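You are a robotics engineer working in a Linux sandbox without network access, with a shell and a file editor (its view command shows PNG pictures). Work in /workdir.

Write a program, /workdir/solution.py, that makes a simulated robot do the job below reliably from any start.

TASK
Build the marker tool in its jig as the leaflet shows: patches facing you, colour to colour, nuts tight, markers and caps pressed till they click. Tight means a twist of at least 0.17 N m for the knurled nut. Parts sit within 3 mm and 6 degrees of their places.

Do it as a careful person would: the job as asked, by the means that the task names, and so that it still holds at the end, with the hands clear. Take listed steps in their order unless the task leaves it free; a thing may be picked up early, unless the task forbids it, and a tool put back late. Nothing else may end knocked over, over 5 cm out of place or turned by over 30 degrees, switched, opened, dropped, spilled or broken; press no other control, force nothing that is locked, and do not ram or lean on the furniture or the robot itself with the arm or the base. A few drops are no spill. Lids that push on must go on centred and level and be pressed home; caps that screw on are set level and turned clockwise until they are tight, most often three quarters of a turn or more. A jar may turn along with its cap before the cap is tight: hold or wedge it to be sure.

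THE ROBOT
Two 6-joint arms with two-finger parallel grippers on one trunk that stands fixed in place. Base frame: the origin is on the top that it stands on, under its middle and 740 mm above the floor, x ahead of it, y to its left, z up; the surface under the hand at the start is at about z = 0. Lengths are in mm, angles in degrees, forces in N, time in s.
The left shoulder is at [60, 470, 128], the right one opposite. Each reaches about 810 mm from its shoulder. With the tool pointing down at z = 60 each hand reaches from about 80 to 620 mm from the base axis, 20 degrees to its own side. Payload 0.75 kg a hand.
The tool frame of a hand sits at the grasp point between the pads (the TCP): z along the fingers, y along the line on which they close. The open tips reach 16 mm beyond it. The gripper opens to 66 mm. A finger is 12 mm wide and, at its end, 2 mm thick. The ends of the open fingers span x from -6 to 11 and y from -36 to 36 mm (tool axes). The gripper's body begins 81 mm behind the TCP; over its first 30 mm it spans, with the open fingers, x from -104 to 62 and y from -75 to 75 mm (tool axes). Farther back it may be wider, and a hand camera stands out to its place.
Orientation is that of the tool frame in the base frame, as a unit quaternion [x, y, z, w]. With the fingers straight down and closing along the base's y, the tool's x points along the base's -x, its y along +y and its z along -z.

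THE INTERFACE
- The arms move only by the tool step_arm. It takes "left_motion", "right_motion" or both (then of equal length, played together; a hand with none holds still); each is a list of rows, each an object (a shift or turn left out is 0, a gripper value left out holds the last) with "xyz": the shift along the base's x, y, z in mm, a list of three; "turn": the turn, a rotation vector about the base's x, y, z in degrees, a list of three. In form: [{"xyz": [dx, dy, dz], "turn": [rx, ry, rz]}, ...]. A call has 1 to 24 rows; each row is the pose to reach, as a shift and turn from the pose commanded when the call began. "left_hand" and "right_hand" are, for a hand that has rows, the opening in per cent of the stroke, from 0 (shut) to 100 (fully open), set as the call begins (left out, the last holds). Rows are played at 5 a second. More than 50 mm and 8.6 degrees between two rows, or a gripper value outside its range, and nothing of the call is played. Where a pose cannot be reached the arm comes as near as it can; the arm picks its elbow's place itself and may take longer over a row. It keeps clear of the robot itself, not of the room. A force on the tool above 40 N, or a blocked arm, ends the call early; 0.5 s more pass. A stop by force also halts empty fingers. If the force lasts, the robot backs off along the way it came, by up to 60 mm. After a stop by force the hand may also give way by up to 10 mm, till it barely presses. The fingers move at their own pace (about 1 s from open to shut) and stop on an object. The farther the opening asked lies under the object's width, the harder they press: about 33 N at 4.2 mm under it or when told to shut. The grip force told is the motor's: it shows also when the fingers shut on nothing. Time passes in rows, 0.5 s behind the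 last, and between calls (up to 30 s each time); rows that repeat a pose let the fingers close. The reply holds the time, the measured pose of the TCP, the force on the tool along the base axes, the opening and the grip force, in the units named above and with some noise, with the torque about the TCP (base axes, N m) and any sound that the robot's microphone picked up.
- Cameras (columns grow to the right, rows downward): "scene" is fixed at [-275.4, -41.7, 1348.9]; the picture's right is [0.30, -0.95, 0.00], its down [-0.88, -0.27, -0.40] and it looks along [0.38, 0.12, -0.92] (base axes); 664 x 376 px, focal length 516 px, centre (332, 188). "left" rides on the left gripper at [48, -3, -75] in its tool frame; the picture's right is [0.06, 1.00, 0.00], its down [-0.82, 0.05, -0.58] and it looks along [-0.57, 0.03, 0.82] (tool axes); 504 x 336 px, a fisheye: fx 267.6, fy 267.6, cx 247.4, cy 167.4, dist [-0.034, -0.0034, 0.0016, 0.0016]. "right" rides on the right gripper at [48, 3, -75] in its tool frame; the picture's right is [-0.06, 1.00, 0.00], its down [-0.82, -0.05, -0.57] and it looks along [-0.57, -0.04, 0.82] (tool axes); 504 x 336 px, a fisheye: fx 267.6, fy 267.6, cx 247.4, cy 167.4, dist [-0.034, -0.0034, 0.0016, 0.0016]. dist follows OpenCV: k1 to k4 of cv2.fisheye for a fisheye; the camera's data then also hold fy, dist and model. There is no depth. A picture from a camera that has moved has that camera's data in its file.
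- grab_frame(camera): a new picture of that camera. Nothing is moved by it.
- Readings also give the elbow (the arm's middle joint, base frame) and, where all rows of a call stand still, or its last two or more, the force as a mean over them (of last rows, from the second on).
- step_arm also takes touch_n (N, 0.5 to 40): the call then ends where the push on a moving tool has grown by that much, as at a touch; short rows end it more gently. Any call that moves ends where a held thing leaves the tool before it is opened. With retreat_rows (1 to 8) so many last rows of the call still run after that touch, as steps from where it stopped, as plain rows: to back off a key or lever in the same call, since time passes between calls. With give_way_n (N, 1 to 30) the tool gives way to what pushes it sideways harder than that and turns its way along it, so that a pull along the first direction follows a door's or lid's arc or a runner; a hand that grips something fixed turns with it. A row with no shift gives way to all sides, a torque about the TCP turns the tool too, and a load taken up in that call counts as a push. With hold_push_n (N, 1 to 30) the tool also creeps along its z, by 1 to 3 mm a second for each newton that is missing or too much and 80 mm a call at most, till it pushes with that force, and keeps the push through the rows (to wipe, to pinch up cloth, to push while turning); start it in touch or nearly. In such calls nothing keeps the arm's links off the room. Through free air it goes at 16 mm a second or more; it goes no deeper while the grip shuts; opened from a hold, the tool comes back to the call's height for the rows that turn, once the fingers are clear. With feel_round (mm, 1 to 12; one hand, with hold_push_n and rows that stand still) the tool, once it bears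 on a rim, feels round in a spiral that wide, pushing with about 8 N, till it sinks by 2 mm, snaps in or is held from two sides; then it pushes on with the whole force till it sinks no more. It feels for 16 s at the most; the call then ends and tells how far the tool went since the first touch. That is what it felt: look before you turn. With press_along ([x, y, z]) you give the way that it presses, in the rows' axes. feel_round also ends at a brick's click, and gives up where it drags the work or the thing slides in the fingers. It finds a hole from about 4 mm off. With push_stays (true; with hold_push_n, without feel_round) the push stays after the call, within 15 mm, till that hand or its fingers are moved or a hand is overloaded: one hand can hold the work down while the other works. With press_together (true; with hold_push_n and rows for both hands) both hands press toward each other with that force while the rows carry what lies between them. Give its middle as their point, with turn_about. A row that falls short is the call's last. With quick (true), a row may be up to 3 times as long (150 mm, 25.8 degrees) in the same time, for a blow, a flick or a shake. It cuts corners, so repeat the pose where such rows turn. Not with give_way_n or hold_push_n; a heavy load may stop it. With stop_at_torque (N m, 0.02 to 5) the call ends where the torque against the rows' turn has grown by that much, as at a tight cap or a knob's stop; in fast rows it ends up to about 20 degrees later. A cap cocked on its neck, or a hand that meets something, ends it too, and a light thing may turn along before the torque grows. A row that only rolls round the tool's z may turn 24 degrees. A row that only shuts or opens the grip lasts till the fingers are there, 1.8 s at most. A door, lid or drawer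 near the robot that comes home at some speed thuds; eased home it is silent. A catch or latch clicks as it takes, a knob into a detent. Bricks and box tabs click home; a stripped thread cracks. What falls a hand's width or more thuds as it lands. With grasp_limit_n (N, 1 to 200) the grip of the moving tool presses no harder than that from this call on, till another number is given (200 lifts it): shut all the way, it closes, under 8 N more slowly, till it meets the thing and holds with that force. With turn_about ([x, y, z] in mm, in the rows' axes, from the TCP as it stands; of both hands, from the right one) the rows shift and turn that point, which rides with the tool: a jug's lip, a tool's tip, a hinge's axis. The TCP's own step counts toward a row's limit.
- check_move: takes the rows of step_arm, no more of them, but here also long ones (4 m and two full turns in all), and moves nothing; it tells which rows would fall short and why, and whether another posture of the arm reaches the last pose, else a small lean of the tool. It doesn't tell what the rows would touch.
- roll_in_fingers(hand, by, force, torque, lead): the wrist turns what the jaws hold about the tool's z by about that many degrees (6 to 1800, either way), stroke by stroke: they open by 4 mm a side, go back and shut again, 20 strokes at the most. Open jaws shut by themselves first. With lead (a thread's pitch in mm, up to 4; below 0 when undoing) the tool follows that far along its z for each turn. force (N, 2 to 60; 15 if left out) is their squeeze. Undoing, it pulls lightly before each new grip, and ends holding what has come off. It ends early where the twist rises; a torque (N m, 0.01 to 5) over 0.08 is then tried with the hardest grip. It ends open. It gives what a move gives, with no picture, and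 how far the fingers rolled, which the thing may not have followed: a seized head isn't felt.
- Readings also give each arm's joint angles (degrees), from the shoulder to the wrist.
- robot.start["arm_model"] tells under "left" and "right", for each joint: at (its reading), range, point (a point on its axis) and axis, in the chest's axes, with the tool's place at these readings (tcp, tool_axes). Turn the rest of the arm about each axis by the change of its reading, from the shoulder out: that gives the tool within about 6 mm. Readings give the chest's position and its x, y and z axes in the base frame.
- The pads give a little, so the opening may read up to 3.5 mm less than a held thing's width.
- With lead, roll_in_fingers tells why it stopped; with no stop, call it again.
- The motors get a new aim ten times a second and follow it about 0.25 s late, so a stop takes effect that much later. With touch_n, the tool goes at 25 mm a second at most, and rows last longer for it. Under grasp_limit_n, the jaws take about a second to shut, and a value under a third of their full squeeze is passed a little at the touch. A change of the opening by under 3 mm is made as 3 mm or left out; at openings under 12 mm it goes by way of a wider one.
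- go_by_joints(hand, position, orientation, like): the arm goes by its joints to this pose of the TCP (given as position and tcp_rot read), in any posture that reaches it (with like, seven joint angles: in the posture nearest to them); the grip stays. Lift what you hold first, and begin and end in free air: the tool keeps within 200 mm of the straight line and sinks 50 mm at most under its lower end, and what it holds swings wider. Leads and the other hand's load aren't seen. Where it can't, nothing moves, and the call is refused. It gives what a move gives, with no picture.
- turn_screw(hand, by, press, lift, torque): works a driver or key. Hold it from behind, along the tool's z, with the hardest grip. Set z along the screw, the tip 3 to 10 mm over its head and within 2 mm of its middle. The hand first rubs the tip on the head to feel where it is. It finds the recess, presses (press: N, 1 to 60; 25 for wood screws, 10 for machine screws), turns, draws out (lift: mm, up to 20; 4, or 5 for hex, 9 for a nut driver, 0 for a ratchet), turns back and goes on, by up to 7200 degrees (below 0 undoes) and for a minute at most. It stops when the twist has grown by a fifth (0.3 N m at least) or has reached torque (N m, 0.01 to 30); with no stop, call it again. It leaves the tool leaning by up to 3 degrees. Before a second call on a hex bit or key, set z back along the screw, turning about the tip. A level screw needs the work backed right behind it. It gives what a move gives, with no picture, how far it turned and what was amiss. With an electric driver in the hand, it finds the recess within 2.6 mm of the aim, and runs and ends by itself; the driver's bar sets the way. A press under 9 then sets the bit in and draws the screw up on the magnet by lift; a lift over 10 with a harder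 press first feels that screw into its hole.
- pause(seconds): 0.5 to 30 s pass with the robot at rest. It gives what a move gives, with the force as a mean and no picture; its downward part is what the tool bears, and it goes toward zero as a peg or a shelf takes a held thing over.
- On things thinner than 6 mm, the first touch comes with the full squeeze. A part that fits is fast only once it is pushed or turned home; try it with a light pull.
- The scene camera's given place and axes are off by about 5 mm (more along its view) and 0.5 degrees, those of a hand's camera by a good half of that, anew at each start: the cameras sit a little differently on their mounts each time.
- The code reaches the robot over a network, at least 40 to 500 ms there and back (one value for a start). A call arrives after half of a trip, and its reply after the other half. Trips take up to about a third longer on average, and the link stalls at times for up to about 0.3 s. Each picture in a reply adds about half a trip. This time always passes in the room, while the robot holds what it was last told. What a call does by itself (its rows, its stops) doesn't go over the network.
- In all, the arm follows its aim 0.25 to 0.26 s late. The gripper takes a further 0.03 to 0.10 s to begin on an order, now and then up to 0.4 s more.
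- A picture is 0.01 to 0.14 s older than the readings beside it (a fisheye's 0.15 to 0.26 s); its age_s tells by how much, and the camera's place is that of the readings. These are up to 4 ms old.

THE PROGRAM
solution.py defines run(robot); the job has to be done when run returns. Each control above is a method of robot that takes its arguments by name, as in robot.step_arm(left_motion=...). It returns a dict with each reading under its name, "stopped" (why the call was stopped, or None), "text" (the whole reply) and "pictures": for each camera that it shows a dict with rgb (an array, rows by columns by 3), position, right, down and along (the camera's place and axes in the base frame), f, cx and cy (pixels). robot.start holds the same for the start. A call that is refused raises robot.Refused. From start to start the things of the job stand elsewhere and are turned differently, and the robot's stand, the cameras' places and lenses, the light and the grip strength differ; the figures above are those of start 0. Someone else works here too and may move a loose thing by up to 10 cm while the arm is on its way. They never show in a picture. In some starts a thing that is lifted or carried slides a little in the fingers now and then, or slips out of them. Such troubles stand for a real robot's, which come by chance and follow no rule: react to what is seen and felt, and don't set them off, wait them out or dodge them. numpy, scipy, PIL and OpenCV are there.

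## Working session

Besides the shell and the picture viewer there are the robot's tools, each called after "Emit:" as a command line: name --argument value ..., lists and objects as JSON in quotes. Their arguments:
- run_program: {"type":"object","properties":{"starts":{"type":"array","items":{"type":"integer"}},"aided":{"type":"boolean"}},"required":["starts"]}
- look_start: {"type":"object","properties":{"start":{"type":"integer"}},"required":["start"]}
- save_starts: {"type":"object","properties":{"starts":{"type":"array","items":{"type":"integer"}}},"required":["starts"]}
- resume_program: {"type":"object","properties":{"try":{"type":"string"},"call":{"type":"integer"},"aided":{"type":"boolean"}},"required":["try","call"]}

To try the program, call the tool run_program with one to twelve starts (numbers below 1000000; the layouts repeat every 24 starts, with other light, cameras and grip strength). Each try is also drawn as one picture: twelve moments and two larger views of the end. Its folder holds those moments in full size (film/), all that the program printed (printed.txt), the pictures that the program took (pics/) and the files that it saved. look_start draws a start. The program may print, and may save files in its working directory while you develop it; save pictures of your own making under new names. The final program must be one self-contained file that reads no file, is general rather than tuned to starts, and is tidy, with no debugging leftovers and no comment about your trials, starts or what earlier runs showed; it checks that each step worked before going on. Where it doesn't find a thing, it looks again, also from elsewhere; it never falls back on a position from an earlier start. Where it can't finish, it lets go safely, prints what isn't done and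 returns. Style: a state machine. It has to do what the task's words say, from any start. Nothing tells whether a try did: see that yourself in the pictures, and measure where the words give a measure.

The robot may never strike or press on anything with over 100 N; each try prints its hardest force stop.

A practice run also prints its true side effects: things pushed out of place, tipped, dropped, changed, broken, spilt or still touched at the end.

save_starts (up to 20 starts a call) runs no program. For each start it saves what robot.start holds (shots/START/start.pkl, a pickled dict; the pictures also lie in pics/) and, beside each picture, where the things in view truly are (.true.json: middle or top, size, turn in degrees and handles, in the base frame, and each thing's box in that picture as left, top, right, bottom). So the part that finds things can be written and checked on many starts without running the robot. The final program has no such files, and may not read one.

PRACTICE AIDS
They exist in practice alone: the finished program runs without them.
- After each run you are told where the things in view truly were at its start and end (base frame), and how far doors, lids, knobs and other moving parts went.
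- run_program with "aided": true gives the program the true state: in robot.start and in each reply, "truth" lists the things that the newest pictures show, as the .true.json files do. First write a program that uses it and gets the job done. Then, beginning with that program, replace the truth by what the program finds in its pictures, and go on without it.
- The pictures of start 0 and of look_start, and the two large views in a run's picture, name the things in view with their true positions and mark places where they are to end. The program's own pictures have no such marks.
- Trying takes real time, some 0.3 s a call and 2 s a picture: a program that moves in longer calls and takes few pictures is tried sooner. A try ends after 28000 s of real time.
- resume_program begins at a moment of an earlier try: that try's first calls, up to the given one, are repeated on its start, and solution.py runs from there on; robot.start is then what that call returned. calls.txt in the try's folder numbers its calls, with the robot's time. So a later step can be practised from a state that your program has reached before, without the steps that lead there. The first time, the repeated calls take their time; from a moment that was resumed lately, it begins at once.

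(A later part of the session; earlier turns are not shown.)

```bash
cd /workdir; python3 -c "
import json,pickle
for s in range(24):
    d=pickle.load(open(f'shots/{s}/start.pkl','rb'))
    T={}
    for c in ['scene','left','right']:
        for t in json.load(open(f'shots/{s}/pics/000_{c}.true.json'))['things']:
            T[(t['name'],tuple(t['centre']))]=t
    print(s,d['left_position'],d['right_position'],d['pictures']['scene']['position'],d['pictures']['scene']['f'], len(T))
    print('   ','; '.join(f\"{k[0].replace('marker','m').replace('plunger','pl').replace('coil ','').replace('knurled ','')} {[int(x) for x in k[1]]} y{t['yaw']:.0f} t{t['tilt']}\" for k,t in sorted(T.items())))
"
```

```text
0 [290.6, 301.3, 330.3] [289.6, -17.0, 245.9] [-275.4  -41.7 1348.9] 516.5 16
    spring [138, 169, 15] y105 t0; spring [437, 308, 15] y117 t0; spring [459, 439, 15] y84 t0; nut [238, -160, 8] y-166 t0; nut [366, -189, 8] y-94 t0; orange m [393, -56, 69] y83 t0; orange m cap [153, 15, 8] y56 t90; orange pl [114, 226, 25] y-125 t0; purple m [386, -107, 69] y83 t0; purple m cap [212, 181, 18] y-14 t90; purple pl [80, 184, 25] y4 t0; retaining plate [347, 407, 21] y-103 t0; teal m [399, -4, 69] y83 t0; teal m cap [62, -86, 8] y-103 t90; teal pl [196, 422, 25] y-100 t0; tool housing [371, 185, 49] y-38 t0
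1 [272.2, 227.4, 314.9] [396.1, -470.4, 204.8] [-394.7 -576.9  753.9] 516.5 16
    spring [199, 491, 15] y166 t0; spring [417, 301, 15] y154 t0; spring [488, 198, 15] y161 t0; nut [439, -31, 8] y172 t0; nut [489, -46, 8] y-167 t0; orange m [341, -85, 69] y103 t0; orange m cap [131, -10, 8] y113 t90; orange pl [416, 440, 25] y-72 t0; purple m [353, -135, 69] y103 t0; purple m cap [358, 53, 8] y179 t90; purple pl [486, 471, 25] y17 t0; retaining plate [346, 405, 21] y-90 t0; teal m [329, -34, 69] y103 t0; teal m cap [277, 179, 18] y-86 t90; teal pl [427, 366, 25] y-158 t0; tool housing [350, 177, 49] y102 t0
2 [381.1, 451.4, 304.9] [395.9, -469.8, 204.3] [ -61.  -456.7 1039.8] 511.5 16
    spring [171, 155, 15] y155 t0; spring [173, 358, 15] y122 t0; spring [516, 466, 15] y14 t0; nut [204, 58, 8] y-116 t0; nut [430, -145, 8] y127 t0; orange m [405, -19, 69] y96 t0; orange m cap [258, -62, 8] y118 t90; orange pl [528, 539, 25] y155 t0; purple m [411, -70, 69] y96 t0; purple m cap [308, 66, 8] y-36 t90; purple pl [120, 267, 25] y130 t0; retaining plate [393, 430, 21] y-67 t0; teal m [399, 33, 69] y96 t0; teal m cap [105, 3, 8] y72 t90; teal pl [439, 243, 25] y-77 t0; tool housing [402, 161, 49] y169 t0
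3 [317.4, 370.1, 286.9] [395.8, -470.7, 204.5] [  13.9 -597.2  922. ] 420.4 16
    spring [108, 318, 15] y-109 t0; spring [205, 583, 15] y71 t0; spring [216, 464, 15] y-175 t0; nut [182, 82, 8] y176 t0; nut [414, 3, 8] y62 t0; orange m [346, -59, 69] y88 t0; orange m cap [272, 186, 18] y-166 t90; orange pl [439, 446, 25] y24 t0; purple m [345, -111, 69] y88 t0; purple m cap [377, 111, 8] y-145 t90; purple pl [410, 391, 25] y24 t0; retaining plate [346, 455, 21] y-90 t0; teal m [348, -8, 69] y88 t0; teal m cap [164, 208, 8] y63 t90; teal pl [528, 526, 25] y-178 t0; tool housing [405, 240, 49] y66 t0
4 [298.6, 293.4, 317.5] [288.5, -27.4, 246.6] [ -98.9  197.1 1061.1] 425.5 16
    spring [40, 265, 15] y154 t0; spring [258, 173, 25] y-133 t0; spring [396, 266, 15] y88 t0; nut [108, 17, 8] y75 t0; nut [293, 257, 8] y59 t0; orange m [253, -139, 69] y85 t0; orange m cap [369, -83, 8] y59 t90; orange pl [178, 40, 25] y145 t0; purple m [249, -191, 69] y85 t0; purple m cap [301, -153, 8] y-28 t90; purple pl [347, 94, 25] y100 t0; retaining plate [305, 416, 21] y-101 t0; teal m [258, -88, 69] y85 t0; teal m cap [506, -104, 8] y-175 t90; teal pl [398, 179, 25] y-136 t0; tool housing [109, 228, 49] y86 t0
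5 [329.3, 258.7, 287.8] [289.2, -23.3, 246.3] [-542.7 -819.7  601.7] 516.5 16
    spring [226, 123, 25] y-66 t0; spring [256, 271, 25] y71 t0; spring [310, 229, 15] y153 t0; nut [117, -4, 8] y-34 t0; nut [429, -107, 8] y2 t0; orange m [367, -71, 69] y93 t0; orange m cap [274, -157, 13] y146 t103; orange pl [366, 319, 25] y4 t0; purple m [369, -122, 69] y93 t0; purple m cap [158, 177, 8] y-147 t90; purple pl [411, 193, 25] y56 t0; retaining plate [283, 457, 21] y-74 t0; teal m [364, -19, 69] y93 t0; teal m cap [124, 57, 8] y163 t90; teal pl [476, 496, 25] y54 t0; tool housing [49, 255, 49] y60 t0
6 [331.9, 305.4, 304.1] [396.3, -469.8, 204.5] [-158.3 -436.6 1001.9] 516.5 16
    spring [148, 342, 15] y-1 t0; spring [348, 305, 15] y-84 t0; spring [457, 531, 15] y92 t0; nut [149, 99, 8] y35 t0; nut [174, 210, 8] y-11 t0; orange m [407, -69, 69] y104 t0; orange m cap [231, 2, 8] y-98 t90; orange pl [415, 63, 25] y130 t0; purple m [420, -120, 69] y104 t0; purple m cap [166, -76, 8] y23 t90; purple pl [506, 502, 25] y-117 t0; retaining plate [346, 455, 21] y-90 t0; teal m [395, -19, 69] y104 t0; teal m cap [72, 124, 8] y-125 t90; teal pl [431, 430, 25] y-66 t0; tool housing [389, 203, 49] y162 t0
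7 [430.4, 375.7, 247.7] [395.9, -469.7, 204.5] [-201.2 -454.6  964.3] 516.5 16
    spring [167, 177, 15] y-55 t0; spring [394, 267, 15] y94 t0; spring [462, 285, 15] y-128 t0; nut [156, -89, 8] y148 t0; nut [496, -118, 8] y31 t0; orange m [404, -52, 69] y77 t0; orange m cap [123, 119, 8] y-172 t90; orange pl [360, 338, 25] y92 t0; purple m [392, -103, 69] y77 t0; purple m cap [196, 272, 8] y69 t90; purple pl [414, 421, 25] y173 t0; retaining plate [274, 467, 21] y-123 t0; teal m [416, -2, 69] y77 t0; teal m cap [305, 271, 18] y-116 t90; teal pl [383, 486, 25] y123 t0; tool housing [402, 156, 49] y-86 t0
8 [291.6, 300.6, 337.7] [288.2, -34.5, 246.8] [-101.3 -454.1 1141.7] 516.5 16
    spring [226, 222, 25] y-5 t0; spring [272, 200, 25] y-87 t0; spring [289, 303, 15] y97 t0; nut [129, 124, 8] y-96 t0; nut [197, 144, 8] y-77 t0; orange m [383, -86, 69] y75 t0; orange m cap [181, 12, 8] y176 t90; orange pl [493, 127, 25] y153 t0; purple m [370, -136, 69] y75 t0; purple m cap [470, 205, 8] y144 t90; purple pl [492, 317, 25] y-1 t0; retaining plate [260, 454, 21] y-62 t0; teal m [397, -36, 69] y75 t0; teal m cap [451, -27, 8] y-25 t90; teal pl [415, 359, 25] y-27 t0; tool housing [373, 94, 49] y-21 t0
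9 [287.3, 207.8, 283.9] [289.1, -27.3, 245.6] [   4.6  169.7 1151.9] 470.4 16
    spring [199, 16, 15] y-132 t0; spring [210, 297, 10] y175 t90; spring [471, 394, 15] y-152 t0; nut [89, 56, 8] y158 t0; nut [283, 119, 8] y53 t0; orange m [364, -85, 69] y98 t0; orange m cap [122, -114, 8] y-155 t90; orange pl [373, 111, 25] y-126 t0; purple m [371, -137, 69] y98 t0; purple m cap [483, -212, 8] y40 t90; purple pl [532, 439, 25] y92 t0; retaining plate [362, 357, 21] y-85 t0; teal m [357, -34, 69] y98 t0; teal m cap [331, 51, 8] y-81 t90; teal pl [264, 535, 25] y165 t0; tool housing [297, 197, 50] y-170 t2
10 [288.0, 206.4, 301.3] [337.9, -105.4, 247.1] [-183.1 -350.3  890.4] 443.2 16
    spring [255, 196, 25] y168 t0; spring [388, 306, 15] y165 t0; spring [463, 528, 15] y-76 t0; nut [116, -82, 8] y159 t0; nut [394, 118, 8] y76 t0; orange m [433, -61, 69] y91 t0; orange m cap [236, -225, 8] y179 t90; orange pl [361, 69, 25] y-170 t0; purple m [434, -113, 69] y91 t0; purple m cap [300, 5, 8] y-165 t90; purple pl [380, 250, 25] y37 t0; retaining plate [253, 444, 21] y-64 t0; teal m [432, -9, 69] y91 t0; teal m cap [234, -33, 8] y142 t90; teal pl [408, 486, 25] y-169 t0; tool housing [129, 220, 49] y85 t0
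11 [257.8, 329.7, 365.2] [396.1, -470.5, 204.7] [-250.2 -499.7  942.9] 516.5 16
    spring [110, 353, 15] y-20 t0; spring [230, 141, 25] y89 t0; spring [455, 411, 15] y-134 t0; nut [90, -55, 8] y104 t0; nut [359, 252, 8] y161 t0; orange m [405, -73, 69] y67 t0; orange m cap [93, 223, 8] y144 t90; orange pl [444, 462, 25] y92 t0; purple m [385, -121, 69] y67 t0; purple m cap [329, 88, 8] y8 t90; purple pl [493, 495, 25] y-94 t0; retaining plate [373, 479, 21] y-81 t0; teal m [425, -25, 69] y67 t0; teal m cap [399, 88, 8] y34 t90; teal pl [339, 325, 25] y165 t0; tool housing [400, 175, 49] y168 t0
12 [304.2, 182.6, 303.0] [396.9, -469.8, 301.0] [-421.  -545.   673.1] 516.5 16
    spring [181, 501, 15] y-14 t0; spring [228, 206, 25] y-110 t0; spring [314, 228, 15] y-117 t0; nut [430, -106, 8] y143 t0; nut [489, -152, 8] y-85 t0; orange m [324, -116, 69] y93 t0; orange m cap [298, -175, 16] y-88 t90; orange pl [416, 8, 25] y-58 t0; purple m [326, -168, 69] y93 t0; purple m cap [417, 80, 8] y29 t90; purple pl [374, 276, 25] y12 t0; retaining plate [251, 372, 21] y-95 t0; teal m [321, -64, 69] y93 t0; teal m cap [117, -127, 8] y169 t90; teal pl [388, 552, 25] y-152 t0; tool housing [334, 108, 49] y-87 t0
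13 [375.0, 395.8, 268.8] [395.9, -469.5, 204.1] [ -63.3 -506.3  997.9] 491.0 16
    spring [167, 327, 15] y-154 t0; spring [398, 86, 15] y173 t0; spring [437, 298, 15] y-105 t0; nut [193, -238, 8] y127 t0; nut [410, -77, 8] y48 t0; orange m [322, -95, 69] y89 t0; orange m cap [456, -89, 8] y95 t90; orange pl [443, 465, 25] y131 t0; purple m [321, -147, 69] y89 t0; purple m cap [278, 135, 18] y146 t90; purple pl [517, 425, 25] y-108 t0; retaining plate [341, 410, 21] y-77 t0; teal m [323, -43, 69] y89 t0; teal m cap [443, 168, 8] y-38 t90; teal pl [354, 231, 25] y-96 t0; tool housing [137, 210, 49] y-98 t0
14 [267.5, 381.6, 307.4] [397.3, -470.7, 303.3] [-281.3 -678.1 1249.2] 516.5 16
    spring [114, 281, 15] y100 t0; spring [121, 363, 15] y-3 t0; spring [473, 418, 15] y-120 t0; nut [332, 55, 8] y-145 t0; nut [577, -105, 8] y70 t0; orange m [371, -74, 69] y101 t0; orange m cap [40, 93, 8] y167 t90; orange pl [345, 146, 25] y-173 t0; purple m [380, -125, 69] y101 t0; purple m cap [457, 310, 8] y-148 t90; purple pl [336, 269, 25] y151 t0; retaining plate [365, 463, 21] y-86 t0; teal m [361, -23, 69] y101 t0; teal m cap [461, -16, 8] y140 t90; teal pl [400, 217, 25] y85 t0; tool housing [141, 165, 49] y-83 t0
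15 [285.9, 306.0, 336.2] [396.0, -469.6, 204.2] [ -47.8 -478.5 1029.1] 516.5 16
    spring [89, 243, 15] y27 t0; spring [221, 246, 25] y15 t0; spring [223, 578, 15] y-171 t0; nut [93, -89, 8] y54 t0; nut [466, -69, 8] y-67 t0; orange m [374, -57, 69] y101 t0; orange m cap [170, 11, 8] y-69 t90; orange pl [148, 331, 25] y-38 t0; purple m [383, -108, 69] y101 t0; purple m cap [196, -62, 8] y-106 t90; purple pl [408, 444, 25] y81 t0; retaining plate [325, 445, 21] y-96 t0; teal m [364, -5, 69] y101 t0; teal m cap [91, 148, 8] y12 t90; teal pl [64, 316, 25] y123 t0; tool housing [360, 184, 49] y143 t0
16 [319.4, 397.9, 271.8] [395.8, -470.5, 205.1] [-267.9 -662.3  754.4] 516.5 16
    spring [188, 485, 10] y78 t90; spring [389, 302, 15] y-158 t0; spring [398, 512, 15] y-155 t0; nut [248, 77, 8] y-144 t0; nut [348, 77, 8] y102 t0; orange m [303, -70, 69] y77 t0; orange m cap [230, -169, 8] y106 t90; orange pl [503, 562, 25] y63 t0; purple m [291, -120, 69] y77 t0; purple m cap [416, 94, 8] y105 t90; purple pl [423, 389, 25] y-136 t0; retaining plate [292, 443, 21] y-98 t0; teal m [315, -19, 69] y77 t0; teal m cap [473, 57, 8] y-105 t90; teal pl [480, 374, 25] y-171 t0; tool housing [368, 217, 49] y179 t0
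17 [335.8, 495.0, 345.4] [396.0, -470.0, 204.5] [ -78.2 -604.1  923.4] 441.9 16
    spring [173, 258, 15] y54 t0; spring [236, 223, 25] y85 t0; spring [321, 592, 10] y171 t90; nut [213, -65, 8] y-39 t0; nut [260, 73, 8] y-75 t0; orange m [395, -30, 69] y90 t0; orange m cap [113, 174, 8] y-47 t90; orange pl [197, 368, 25] y25 t0; purple m [395, -82, 69] y90 t0; purple m cap [394, -153, 8] y32 t90; purple pl [452, 434, 25] y-41 t0; retaining plate [373, 469, 21] y-93 t0; teal m [395, 22, 69] y90 t0; teal m cap [363, 140, 8] y42 t90; teal pl [328, 310, 25] y-48 t0; tool housing [441, 215, 49] y-120 t0
18 [319.0, 348.8, 269.4] [395.8, -470.1, 204.6] [ -29.  -510.7 1009.1] 516.5 16
    spring [83, 325, 15] y21 t0; spring [221, 419, 15] y71 t0; spring [308, 319, 10] y168 t90; nut [86, 106, 8] y22 t0; nut [110, 56, 8] y-87 t0; orange m [395, 24, 69] y106 t0; orange m cap [267, -132, 8] y171 t90; orange pl [467, 469, 25] y-12 t0; purple m [410, -26, 69] y106 t0; purple m cap [172, 59, 8] y34 t90; purple pl [447, 172, 25] y167 t0; retaining plate [368, 437, 21] y-94 t0; teal m [381, 74, 69] y106 t0; teal m cap [245, 27, 8] y-51 t90; teal pl [400, 588, 25] y-98 t0; tool housing [316, 216, 49] y-126 t0
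19 [379.8, 422.9, 248.8] [395.8, -470.0, 204.4] [-180.  -606.6  843.5] 516.5 16
    spring [193, 495, 10] y87 t90; spring [417, 457, 15] y174 t0; spring [492, 497, 15] y-133 t0; nut [229, -99, 8] y116 t0; nut [247, -46, 8] y-99 t0; orange m [418, -76, 69] y74 t0; orange m cap [372, 76, 8] y-20 t90; orange pl [157, 275, 25] y104 t0; purple m [404, -126, 69] y74 t0; purple m cap [107, 155, 8] y-159 t90; purple pl [372, 315, 25] y-138 t0; retaining plate [312, 497, 21] y-88 t0; teal m [433, -26, 69] y74 t0; teal m cap [165, 100, 8] y-32 t90; teal pl [182, 417, 25] y27 t0; tool housing [368, 206, 49] y-38 t0
20 [280.0, 310.7, 330.7] [395.9, -470.4, 204.3] [ -15.  -710.5  864.3] 492.4 16
    spring [129, 183, 15] y-171 t0; spring [175, 538, 15] y35 t0; spring [235, 550, 15] y13 t0; nut [212, -45, 8] y133 t0; nut [402, -121, 8] y143 t0; orange m [341, -78, 69] y90 t0; orange m cap [77, -12, 8] y-79 t90; orange pl [63, 311, 25] y77 t0; purple m [340, -130, 69] y90 t0; purple m cap [401, 242, 8] y-90 t90; purple pl [406, 472, 25] y-58 t0; retaining plate [278, 410, 21] y-92 t0; teal m [341, -26, 69] y90 t0; teal m cap [135, 8, 8] y20 t90; teal pl [372, 355, 25] y-150 t0; tool housing [330, 143, 49] y-2 t0
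21 [287.4, 385.9, 296.2] [395.8, -470.3, 204.5] [-206.3 -576.5  851.4] 516.5 16
    spring [63, 188, 15] y-150 t0; spring [154, 188, 10] y86 t90; spring [360, 315, 15] y29 t0; nut [76, -57, 8] y-175 t0; nut [113, 87, 8] y63 t0; orange m [319, -90, 69] y55 t0; orange m cap [362, 37, 8] y-123 t90; orange pl [356, 486, 25] y37 t0; purple m [289, -132, 69] y55 t0; purple m cap [98, 190, 8] y141 t90; purple pl [365, 425, 25] y-79 t0; retaining plate [296, 405, 21] y-90 t0; teal m [349, -48, 69] y55 t0; teal m cap [264, -194, 8] y22 t90; teal pl [77, 281, 25] y57 t0; tool housing [306, 169, 49] y122 t0
22 [338.0, 456.9, 248.8] [396.0, -470.1, 204.9] [ -75.2 -657.   939.5] 516.5 16
    spring [195, 489, 15] y-79 t0; spring [252, 270, 25] y74 t0; nut [191, -98, 8] y98 t0; nut [392, 55, 8] y-93 t0; orange m [350, -77, 69] y94 t0; orange m cap [106, 143, 8] y-136 t90; orange pl [276, 225, 25] y26 t0; purple m [354, -129, 69] y94 t0; purple m cap [223, -48, 8] y-49 t90; purple pl [456, 501, 25] y-38 t0; retaining plate [322, 403, 21] y-89 t0; spacer block [420, -495, 8] y-2 t0; teal m [347, -25, 69] y94 t0; teal m cap [225, 137, 18] y-42 t90; teal pl [388, 500, 25] y39 t0; tool housing [371, 208, 49] y-88 t0
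23 [313.9, 381.5, 249.2] [395.7, -469.6, 204.3] [ -62.2 -492.6  994.9] 487.6 16
    spring [53, 257, 15] y-93 t0; spring [300, 450, 23] y116 t0; spring [427, 102, 15] y131 t0; nut [54, -174, 8] y-16 t0; nut [67, 199, 8] y40 t0; orange m [377, -75, 69] y100 t0; orange m cap [170, 18, 8] y-68 t90; orange pl [419, 299, 25] y-145 t0; purple m [385, -126, 69] y100 t0; purple m cap [307, 48, 8] y-60 t90; purple pl [53, 313, 25] y80 t0; retaining plate [348, 437, 21] y-78 t0; teal m [368, -23, 69] y100 t0; teal m cap [398, 232, 8] y21 t90; teal pl [374, 69, 25] y-21 t0; tool housing [315, 189, 49] y98 t0
```

```bash
cd /workdir; python3 -c "
import pickle,numpy as np
d=pickle.load(open('shots/0/start.pkl','rb'))
p=d['pictures']['scene']
def bp(u,v,z):
    r=p['along']+p['right']*(u-p['cx'])/p['f']+p['down']*(v-p['cy'])/p['f']
    return p['position']+r*(z-p['position'][2])/r[2]
for u,v,z in [(277,122,0),(410,150,0),(282,18,250),(434,52,250),(282,18,200),(434,52,200),(272,210,10),(345,231,10),(354,203,10),(280,183,10),(122,272,0),(205,112,0),(500,112,0)]: print(u,v,bp(u,v,z).round())
from PIL import Image
for s in (0,):
  for c in ('left','right'):
    Image.open(f'shots/{s}/pics/000_{c}.png').resize((1512,1008),Image.LANCZOS).save(f'v/{c}.png')
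"
```

```text
277 122 [444. 356.   0.]
410 150 [471. -50.   0.]
282 18 [622. 379. 250.]
434 52 [633. -40. 250.]
282 18 [663. 398. 200.]
434 52 [674. -40. 200.]
272 210 [169. 271.  10.]
345 231 [170.  60.  10.]
354 203 [257.  59.  10.]
280 183 [253. 277.  10.]
122 272 [-112.  594.    0.]
205 112 [413. 577.   0.]
500 112 [ 679. -281.    0.]
```

View /workdir/v/right.png

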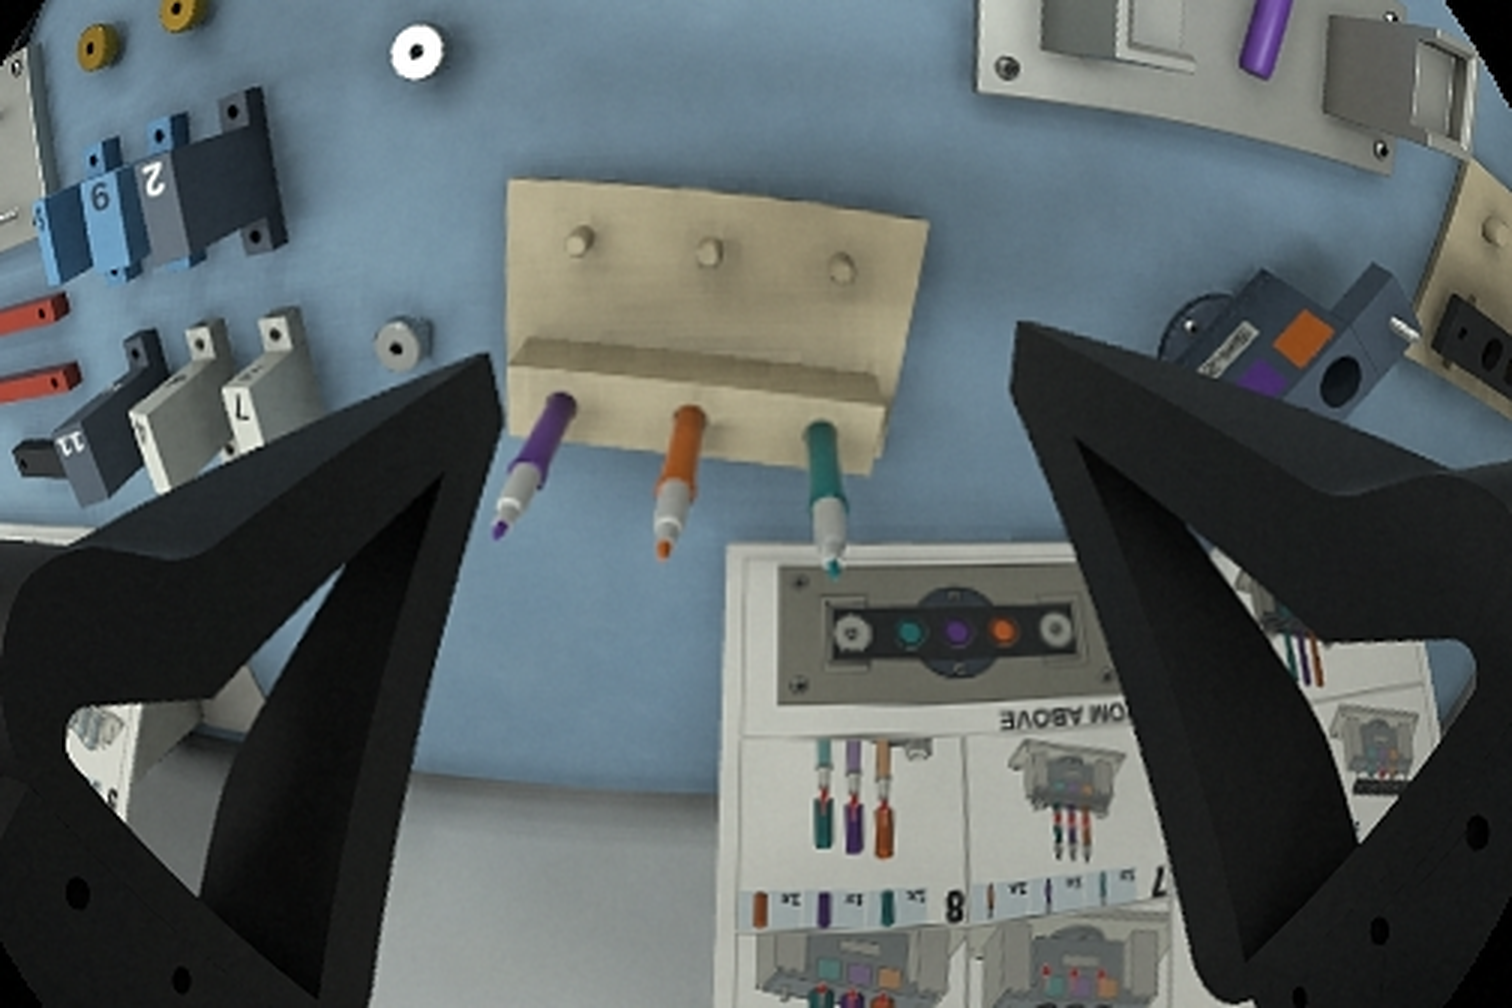

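```bash
mkdir -p /workdir/dev; cd /workdir/dev; cat > xlib.py <<'EOF'
import numpy as np, pickle, math
from scipy.spatial.transform import Rotation as Rot
DOWN=np.array([[-1.,0,0],[0,1,0],[0,0,-1]])
class X:
    def __init__(s,robot):
        s.r=robot; s.last=robot.start; s.log=[]
        s.cmd={h:s.pose(h) for h in('left','right')}
        s.mount={}
        for h in ('left','right'):
            p,R=s.pose(h); c=robot.start['pictures'].get(h)
            if c is None: continue
            Rc=np.c_[c['right'],c['down'],c['along']]
            s.mount[h]=(R.T@(c['position']-p),R.T@Rc)
    def pose(s,h):
        return np.array(s.last[h+'_position'],float),Rot.from_quat(s.last[h+'_tcp_rot']).as_matrix()
    def rec(s,tag,r,**k):
        s.last=r if 'left_position' in r else s.last
        s.log.append(dict(tag=tag,r=r,**k))
        return r
    def move(s,h,p,R=None,grip=None,step=30,ang=7,hold=0,**kw):
        p0,R0=s.cmd[h]; p=np.array(p,float); R=R0 if R is None else R
        rv=Rot.from_matrix(R@R0.T).as_rotvec(degrees=True)
        n=max(1,math.ceil(np.linalg.norm(p-p0)/step),math.ceil(np.linalg.norm(rv)/ang))
        k=math.ceil((n+hold)/24); m=math.ceil(n/k)
        for j in range(k):
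            rows=[dict(xyz=((p-p0)/k*(i+1)/m).tolist(),turn=(rv/k*(i+1)/m).tolist()) for i in range(m)]
            if j==k-1: rows+=[rows[-1]]*hold
            a={h+'_motion':rows}
            if grip is not None: a[h+'_hand']=grip
            r=s.r.step_arm(**a,**kw)
            s.rec('move',r,hand=h,cmd=(p,R))
            if r['stopped']: print('STOP',r['stopped']); s.cmd[h]=s.pose(h); return r
        s.cmd[h]=(p,R)
        return r
    def camto(s,h,c,t,az=None,**kw):
        c=np.array(c,float); a=np.array(t,float)-c; a/=np.linalg.norm(a)
        az=math.atan2(a[1],a[0]) if az is None else math.radians(az)
        rt=np.array([-math.sin(az),math.cos(az),0]); rt-=a*(rt@a); rt/=np.linalg.norm(rt)
        Rc=np.c_[rt,np.cross(a,rt),a]
        R=Rc@s.mount[h][1].T; R=Rot.from_matrix(R).as_matrix()
        return s.move(h,c-R@s.mount[h][0],R,**kw)
    def snap(s,c):
        return s.rec('snap',s.r.grab_frame(camera=c),cam=c)
    def save(s):
        pickle.dump(dict(start=s.r.start,log=s.log),open('log.pkl','wb'))
def yawR(a,tilt=0):
    return Rot.from_euler('z',a,degrees=True).as_matrix()@Rot.from_euler('y',-tilt,degrees=True).as_matrix()@DOWN
EOF
cat > e1.py <<'EOF'
def run(robot):
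    x=X(robot)
    print([a for a in dir(robot) if not a.startswith('_')])
    r=x.move('right',[290,-250,280])
    print(r.keys(), r['text'], r['pictures'].keys())
    n=np.array([-0.85,0,0.52])
    for t in ([590,290,200],[590,190,200],[590,90,200],[590,10,200],[550,20,130],[550,120,130],[550,220,130],[550,300,130],[520,200,70]):
        t=np.array(t,float)
        r=x.camto('left',t+n*165,t,hold=1)
        print(r['left_position'],x.cmd['left'][0].round(1),r['time_s'])
    r=x.snap('left'); print(r.keys(), r['text'])
    x.save()
EOF
cat xlib.py e1.py > ../solution.py
```

```text
(no output)
```

Emit:
run_program --starts '[0]' --aided true

```text
start 0: the program ran to its end; ended at 17 s after 11 calls; force stops 0; side effects: none; picture: runs/004_start0/film.png
truly, at the start (base frame, mm): tool housing middle [371.0, 185.0, 49.0], turned -38.0 degrees; retaining plate middle [347.0, 407.0, 21.0], turned -103.0 degrees; coil spring middle [459.0, 439.0, 15.0], turned 84.0 degrees; orange plunger middle [114.0, 226.0, 25.0], turned -125.0 degrees; coil spring middle [138.0, 169.0, 15.0], turned 105.0 degrees; purple plunger middle [80.0, 184.0, 25.0], turned 4.0 degrees; coil spring middle [437.0, 308.0, 15.0], turned 117.0 degrees; teal plunger middle [196.0, 422.0, 25.0], turned -100.0 degrees; orange marker middle [393.0, -56.0, 69.0], turned 83.0 degrees; orange marker cap middle [153.0, 15.0, 8.0], turned 56.0 degrees; purple marker middle [386.0, -107.0, 69.0], turned 83.0 degrees; purple marker cap middle [212.0, 181.0, 18.0], turned -14.0 degrees; teal marker middle [399.0, -4.0, 69.0], turned 83.0 degrees; teal marker cap middle [62.0, -86.0, 8.0], turned -103.0 degrees; knurled nut middle [238.0, -160.0, 8.0], turned -166.0 degrees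; knurled nut middle [366.0, -189.0, 8.0], turned -94.0 degrees
truly, at the end (base frame, mm): tool housing middle [371.0, 185.0, 49.0], turned -38.0 degrees; retaining plate middle [347.0, 407.0, 21.0], turned -103.0 degrees; coil spring middle [459.0, 439.0, 15.0], turned 84.0 degrees; orange plunger middle [114.0, 226.0, 25.0], turned -125.0 degrees; coil spring middle [138.0, 169.0, 15.0], turned 105.0 degrees; purple plunger middle [80.0, 184.0, 25.0], turned 4.0 degrees; coil spring middle [437.0, 308.0, 15.0], turned 117.0 degrees; teal plunger middle [196.0, 422.0, 25.0], turned -100.0 degrees; orange marker middle [393.0, -56.0, 69.0], turned 83.0 degrees; orange marker cap middle [153.0, 15.0, 8.0], turned 56.0 degrees; purple marker middle [386.0, -107.0, 69.0], turned 83.0 degrees; purple marker cap middle [212.0, 181.0, 18.0], turned -14.0 degrees; teal marker middle [399.0, -4.0, 69.0], turned 83.0 degrees; teal marker cap middle [62.0, -86.0, 8.0], turned -103.0 degrees; knurled nut middle [238.0, -160.0, 8.0], turned -166.0 degrees; knurled nut middle [366.0, -189.0, 8.0], turned -94.0 degrees
['Refused', 'start']
dict_keys(['stopped', 'text', 'time_s', 'left_position', 'left_tcp_rot', 'left_force', 'left_ft_torque', 'left_width', 'left_grip_force', 'left_joint angles', 'left_elbow', 'right_position', 'right_tcp_rot', 'right_force', 'right_ft_torque', 'right_width', 'right_grip_force', 'right_joint angles', 'right_elbow', "right joints allow a turn about the tool's z of", 'chest position', 'chest axes', 'truth', 'pictures']) time_s: 2.2
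left_position: [290.6, 301.4, 330.3]
left_tcp_rot: [0.0, 1.0, 0.003, -0.004]
left_force: [0.7, 0.6, -1.5]
left_ft_torque: [-0.16, -0.09, -0.03]
left_width: 65.9
left_grip_force: 0.0
left_joint angles: [36.2, -10.6, 0.0, 82.0, 0.0, 109.2, 36.1]
left_elbow: [63.0, 468.1, 434.0]
right_position: [293.2, -246.5, 283.1]
right_tcp_rot: [-0.001, 1.0, -0.005, -0.006]
right_force: [8.5, 7.9, 4.7]
right_ft_torque: [0.11, -0.24, -0.04]
right_width: 65.9
right_grip_force: 0.1
right_joint angles: [43.7, -5.5, 0.0, 85.8, 0.1, 100.6, 43.6]
right_elbow: [81.9, -448.9, 432.1]
right joints allow a turn about the tool's z of: [130.0, -210.0]
chest position: [-0.0, 0.0, 127.8]
chest axes: [[1.0, 0.0, 0.0], [0.0, 1.0, 0.0], [0.0, 0.0, 1.0]] dict_keys([])
[519.6, 289.5, 230.2] [524.5 289.5 234.7] 4.7
[522.8, 191.3, 231.2] [524.5 189.5 234.7] 6.3
[525.6, 101.1, 238.9] [524.5  89.5 234.7] 7.9
[525.1, 101.2, 230.4] [524.5   9.5 234.7] 8.7
[483.4, 111.7, 142.4] [484.5  19.5 164.7] 10.3
[481.6, 211.0, 148.1] [484.5 119.5 164.7] 11.8
[482.4, 310.7, 151.5] [484.5 219.5 164.7] 13.4
[483.6, 389.1, 152.7] [484.5 299.5 164.7] 14.8
[453.2, 293.7, 107.7] [454.5 199.5 104.7] 16.7
dict_keys(['stopped', 'text', 'taken', 'truth', 'pictures']) taken
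```

```bash
cd /workdir; ls -R runs/004_start0; cat runs/004_start0/calls.txt; python3 -c "
import pickle
d=pickle.load(open('runs/004_start0/log.pkl','rb'))
for e in d['log'][3:5]: print(e['r']['text']); print()
print(d['log'][-1]['r']['truth'])
print(d['start'].keys())
"
```

```text
runs/004_start0:
calls.txt
film
film.png
log.pkl
pics
printed.txt
solution.py

runs/004_start0/film:
00_0s.png
01_0s.png
02_6s.png
03_6s.png
04_6s.png
05_6s.png
06_12s.png
07_12s.png
08_12s.png
09_12s.png
10_17s.png
11_17s.png

runs/004_start0/pics:
000_left.json
000_left.png
000_right.json
000_right.png
000_scene.json
000_scene.png
013_left.json
013_left.png
1 2.2 s step_arm
2 4.7 s step_arm
3 6.3 s step_arm
4 7.9 s step_arm
5 8.7 s step_arm
6 10.3 s step_arm
7 11.8 s step_arm
8 13.4 s step_arm
9 14.8 s step_arm
10 16.7 s step_arm
11 16.7 s grab_frame
time_s: 7.9
left_position: [525.6, 101.1, 238.9]
left_tcp_rot: [0.029, 0.977, -0.002, 0.21]
left_force: [-0.5, 1.5, 2.2]
left_ft_torque: [-0.2, -0.15, -0.11]
left_width: 65.9
left_grip_force: 0.0
left_joint angles: [43.6, 48.7, 0.0, 13.6, -15.9, 98.8, 35.1]
left_elbow: [252.0, 287.2, 281.2]
left hand out of reach, approached as far as the arm can: row 4 (row 4: the arm is stretched; short by 12.0 mm and 0.0 degrees)
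right_position: [293.1, -248.5, 283.0]
right_tcp_rot: [0.0, 1.0, -0.005, -0.007]
right_force: [5.6, 6.1, 2.3]
right_ft_torque: [0.1, -0.18, -0.02]
right_width: 65.9
right_grip_force: 0.1
right_joint angles: [43.5, -5.7, 0.0, 86.1, 0.2, 100.7, 43.5]
right_elbow: [81.1, -450.0, 432.1]
left joints allow a turn about the tool's z of: [210.0, -140.0]
chest position: [-0.0, 0.0, 127.8]
chest axes: [[1.0, 0.0, 0.0], [0.0, 1.0, 0.0], [0.0, 0.0, 1.0]]

time_s: 8.7
left_position: [525.1, 101.2, 230.4]
left_tcp_rot: [0.03, 0.979, 0.005, 0.201]
left_force: [-3.0, 4.2, 1.1]
left_ft_torque: [-0.19, -0.17, -0.1]
left_width: 65.9
left_grip_force: 0.1
left_joint angles: [43.6, 49.5, 0.0, 13.4, -15.9, 99.4, 35.0]
left_elbow: [252.9, 286.1, 277.9]
left hand out of reach, approached as far as the arm can: row 1 (row 1: the arm is stretched; short by 26.0 mm and 0.0 degrees)
right_position: [292.8, -248.5, 283.1]
right_tcp_rot: [0.0, 1.0, -0.005, -0.008]
right_force: [5.4, 5.8, 2.1]
right_ft_torque: [0.09, -0.18, -0.02]
right_width: 65.9
right_grip_force: 0.1
right_joint angles: [43.5, -5.7, 0.0, 86.1, 0.2, 100.7, 43.5]
right_elbow: [81.1, -450.0, 432.1]
left joints allow a turn about the tool's z of: [210.0, -140.0]
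chest position: [-0.0, 0.0, 127.8]
chest axes: [[1.0, 0.0, 0.0], [0.0, 1.0, 0.0], [0.0, 0.0, 1.0]]

[{'name': 'tool housing', 'centre': [371.0, 185.0, 49.0], 'size': [156.0, 60.0, 98.0], 'yaw': -38.0, 'tilt': 0, 'foot_top_z': [0.0, 98.0]}, {'name': 'retaining plate', 'centre': [347.0, 407.0, 21.0], 'size': [156.0, 34.0, 10.0], 'yaw': -103.0, 'tilt': 0, 'foot_top_z': [16.0, 26.0]}, {'name': 'coil spring', 'centre': [459.0, 439.0, 15.0], 'size': [21.0, 20.0, 30.0], 'yaw': 84.0, 'tilt': 0, 'foot_top_z': [0.0, 30.0]}, {'name': 'orange plunger', 'centre': [114.0, 226.0, 25.0], 'size': [22.0, 22.0, 50.0], 'yaw': -125.0, 'tilt': 0, 'foot_top_z': [0.0, 50.0]}, {'name': 'coil spring', 'centre': [138.0, 169.0, 15.0], 'size': [21.0, 20.0, 30.0], 'yaw': 105.0, 'tilt': 0, 'foot_top_z': [0.0, 30.0]}, {'name': 'purple plunger', 'centre': [80.0, 184.0, 25.0], 'size': [22.0, 22.0, 50.0], 'yaw': 4.0, 'tilt': 0, 'foot_top_z': [0.0, 50.0]}, {'name': 'coil spring', 'centre': [437.0, 308.0, 15.0], 'size': [21.0, 20.0, 30.0], 'yaw': 117.0, 'tilt': 0, 'foot_top_z': [0.0, 30.0]}, {'name': 'teal plunger', 'centre': [196.0, 422.0, 25.0], 'size': [22.0, 22.0, 50.0], 'yaw': -100.0, 'tilt': 0, 'foot_top_z': [0.0, 50.0]}, {'name': 'orange marker', 'centre': [393.0, -56.0, 69.0], 'size': [14.0, 14.0, 122.0], 'yaw': 83.0, 'tilt': 0, 'foot_top_z': [8.0, 130.0]}, {'name': 'orange marker cap', 'centre': [153.0, 15.0, 8.0], 'size': [16.0, 16.0, 49.0], 'yaw': 56.0, 'tilt': 90, 'foot_top_z': [0.0, 16.0]}, {'name': 'purple marker', 'centre': [386.0, -107.0, 69.0], 'size': [14.0, 14.0, 122.0], 'yaw': 83.0, 'tilt': 0, 'foot_top_z': [8.0, 130.0]}, {'name': 'purple marker cap', 'centre': [212.0, 181.0, 18.0], 'size': [16.0, 16.0, 49.0], 'yaw': -14.0, 'tilt': 90, 'foot_top_z': [10.0, 26.0]}, {'name': 'teal marker',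 'centre': [399.0, -4.0, 69.0], 'size': [14.0, 14.0, 122.0], 'yaw': 83.0, 'tilt': 0, 'foot_top_z': [8.0, 130.0]}, {'name': 'teal marker cap', 'centre': [62.0, -86.0, 8.0], 'size': [16.0, 16.0, 49.0], 'yaw': -103.0, 'tilt': 90, 'foot_top_z': [0.0, 16.0]}, {'name': 'knurled nut', 'centre': [238.0, -160.0, 8.0], 'size': [24.0, 24.0, 16.0], 'yaw': -166.0, 'tilt': 0, 'foot_top_z': [0.0, 16.0]}, {'name': 'knurled nut', 'centre': [366.0, -189.0, 8.0], 'size': [24.0, 24.0, 16.0], 'yaw': -94.0, 'tilt': 0, 'foot_top_z': [0.0, 16.0]}]
dict_keys(['stopped', 'text', 'time_s', 'left_position', 'left_tcp_rot', 'left_force', 'left_ft_torque', 'left_width', 'left_grip_force', 'left_joint angles', 'left_elbow', 'right_position', 'right_tcp_rot', 'right_force', 'right_ft_torque', 'right_width', 'right_grip_force', 'right_joint angles', 'right_elbow', 'chest position', 'chest axes', 'truth', 'pictures', 'arm_model'])
```

View /workdir/runs/004_start0/film.png

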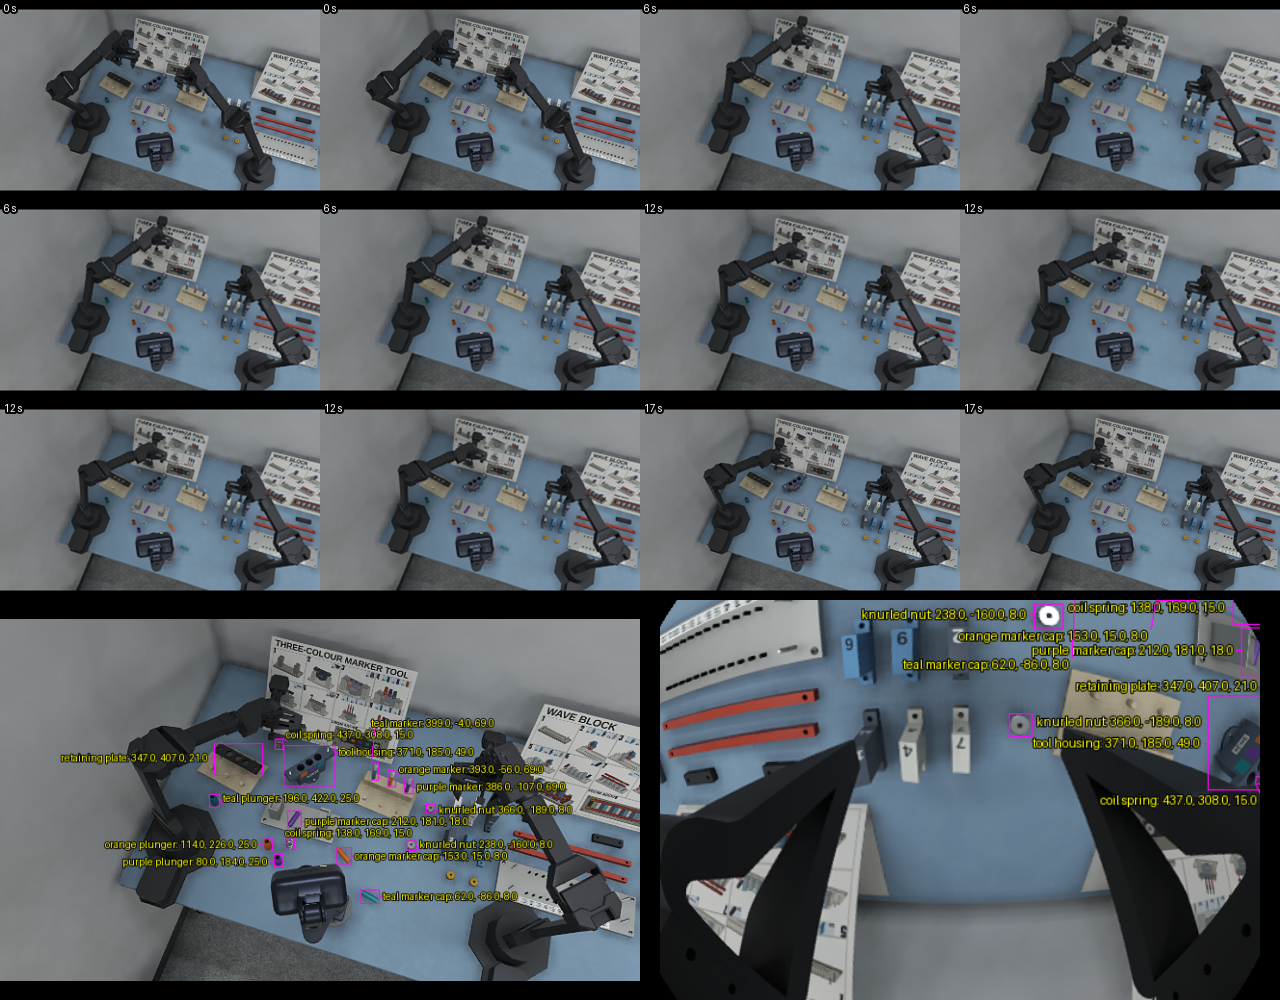

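```bash
cd /workdir/dev; python3 - <<'EOF'
s=open('xlib.py').read()
s=s.replace("if r['stopped']: print('STOP',r['stopped']); s.cmd[h]=s.pose(h); return r","if r['stopped'] or 'out of reach' in r['text']: print('STOP',r['stopped'],[l for l in r['text'].split('\\n') if 'reach' in l]); s.cmd[h]=s.pose(h); return r")
s=s.replace("return s.rec('snap',s.r.grab_frame(camera=c),cam=c)","st=s.last; r=s.r.grab_frame(camera=c); r.pop('truth',None) if 0 else None; return s.rec('snap',r,cam=c,state=st)")
open('xlib.py','w').write(s)
EOF
cat > e1.py <<'EOF'
def run(robot):
    x=X(robot)
    r=x.move('left',[290,400,280])
    n=np.array([-0.85,0,0.52])
    for t in ([540,20,120],[540,100,120],[580,20,190],[580,80,190]):
        t=np.array(t,float)
        r=x.camto('right',t+n*200,t,hold=3); x.snap('right')
    x.move('right',[290,-250,280],DOWN)
    for t in ([580,290,190],[580,190,190],[540,190,120],[540,290,120],[520,250,60]):
        t=np.array(t,float)
        r=x.camto('left',t+n*200,t,hold=3); x.snap('left')
    x.save()
EOF
cat xlib.py e1.py > ../solution.py
```

```text
(no output)
```

Emit:
run_program --starts '[0]'

```text
start 0: the program ran to its end; ended at 18 s after 20 calls; force stops 0; side effects: none; picture: runs/005_start0/film.png
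truly, at the start (base frame, mm): tool housing middle [371.0, 185.0, 49.0], turned -38.0 degrees; retaining plate middle [347.0, 407.0, 21.0], turned -103.0 degrees; coil spring middle [459.0, 439.0, 15.0], turned 84.0 degrees; orange plunger middle [114.0, 226.0, 25.0], turned -125.0 degrees; coil spring middle [138.0, 169.0, 15.0], turned 105.0 degrees; purple plunger middle [80.0, 184.0, 25.0], turned 4.0 degrees; coil spring middle [437.0, 308.0, 15.0], turned 117.0 degrees; teal plunger middle [196.0, 422.0, 25.0], turned -100.0 degrees; orange marker middle [393.0, -56.0, 69.0], turned 83.0 degrees; orange marker cap middle [153.0, 15.0, 8.0], turned 56.0 degrees; purple marker middle [386.0, -107.0, 69.0], turned 83.0 degrees; purple marker cap middle [212.0, 181.0, 18.0], turned -14.0 degrees; teal marker middle [399.0, -4.0, 69.0], turned 83.0 degrees; teal marker cap middle [62.0, -86.0, 8.0], turned -103.0 degrees; knurled nut middle [238.0, -160.0, 8.0], turned -166.0 degrees; knurled nut middle [366.0, -189.0, 8.0], turned -94.0 degrees
truly, at the end (base frame, mm): tool housing middle [371.0, 185.0, 49.0], turned -38.0 degrees; retaining plate middle [347.0, 407.0, 21.0], turned -103.0 degrees; coil spring middle [459.0, 439.0, 15.0], turned 84.0 degrees; orange plunger middle [114.0, 226.0, 25.0], turned -125.0 degrees; coil spring middle [138.0, 169.0, 15.0], turned 105.0 degrees; purple plunger middle [80.0, 184.0, 25.0], turned 4.0 degrees; coil spring middle [437.0, 308.0, 15.0], turned 117.0 degrees; teal plunger middle [196.0, 422.0, 25.0], turned -100.0 degrees; orange marker middle [393.0, -56.0, 69.0], turned 83.0 degrees; orange marker cap middle [153.0, 15.0, 8.0], turned 56.0 degrees; purple marker middle [386.0, -107.0, 69.0], turned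 83.0 degrees; purple marker cap middle [212.0, 181.0, 18.0], turned -14.0 degrees; teal marker middle [399.0, -4.0, 69.0], turned 83.0 degrees; teal marker cap middle [62.0, -86.0, 8.0], turned -103.0 degrees; knurled nut middle [238.0, -160.0, 8.0], turned -166.0 degrees; knurled nut middle [366.0, -189.0, 8.0], turned -94.0 degrees
STOP None ['right hand out of reach, approached as far as the arm can: row 3 (row 3: the arm is stretched; short by 20.0 mm and 3.0 degrees)']
STOP None ['right hand out of reach, approached as far as the arm can: row 1 (row 1: the arm is stretched; short by 23.0 mm and 2.0 degrees)']
STOP None ['right hand out of reach, approached as far as the arm can: row 1 (row 1: the arm is stretched; short by 25.0 mm and 2.0 degrees)']
STOP None ['right hand out of reach, approached as far as the arm can: row 1 (row 1: the arm is stretched; short by 25.0 mm and 2.0 degrees)']
```

```bash
cd /workdir; cat > dev/mont.py <<'EOF'
import sys,glob
from PIL import Image,ImageDraw
# usage: mont.py out cols scale [rot] files...
out,cols,sc=sys.argv[1],int(sys.argv[2]),float(sys.argv[3]); fs=sys.argv[4:]
rot=False;crop=None
while fs[0]=='rot' or fs[0].startswith('c='):
    if fs[0]=='rot': rot=True
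    else: crop=tuple(map(int,fs[0][2:].split(',')))
    fs=fs[1:]
ims=[]
for f in fs:
    im=Image.open(f).convert('RGB')
    if crop: im=im.crop(crop)
    if rot: im=im.rotate(180)
    im=im.resize((int(im.width*sc),int(im.height*sc)),Image.LANCZOS)
    ImageDraw.Draw(im).text((3,3),f.split('/')[-1],fill=(255,255,0)); ims.append(im)
w=max(i.width for i in ims);h=max(i.height for i in ims)
M=Image.new('RGB',(w*cols,h*((len(ims)+cols-1)//cols)))
for i,im in enumerate(ims): M.paste(im,((i%cols)*w,(i//cols)*h))
M.save(out)
EOF
ls runs/005_start0/pics/*.png; python3 dev/mont.py v/a.png 3 1 rot $(ls runs/005_start0/pics/*.png | grep -v 000_)
```

```text
runs/005_start0/pics/000_left.png
runs/005_start0/pics/000_right.png
runs/005_start0/pics/000_scene.png
runs/005_start0/pics/003_right.png
runs/005_start0/pics/005_right.png
runs/005_start0/pics/007_right.png
runs/005_start0/pics/010_right.png
runs/005_start0/pics/014_left.png
runs/005_start0/pics/016_left.png
runs/005_start0/pics/018_left.png
runs/005_start0/pics/021_left.png
runs/005_start0/pics/023_left.png
```

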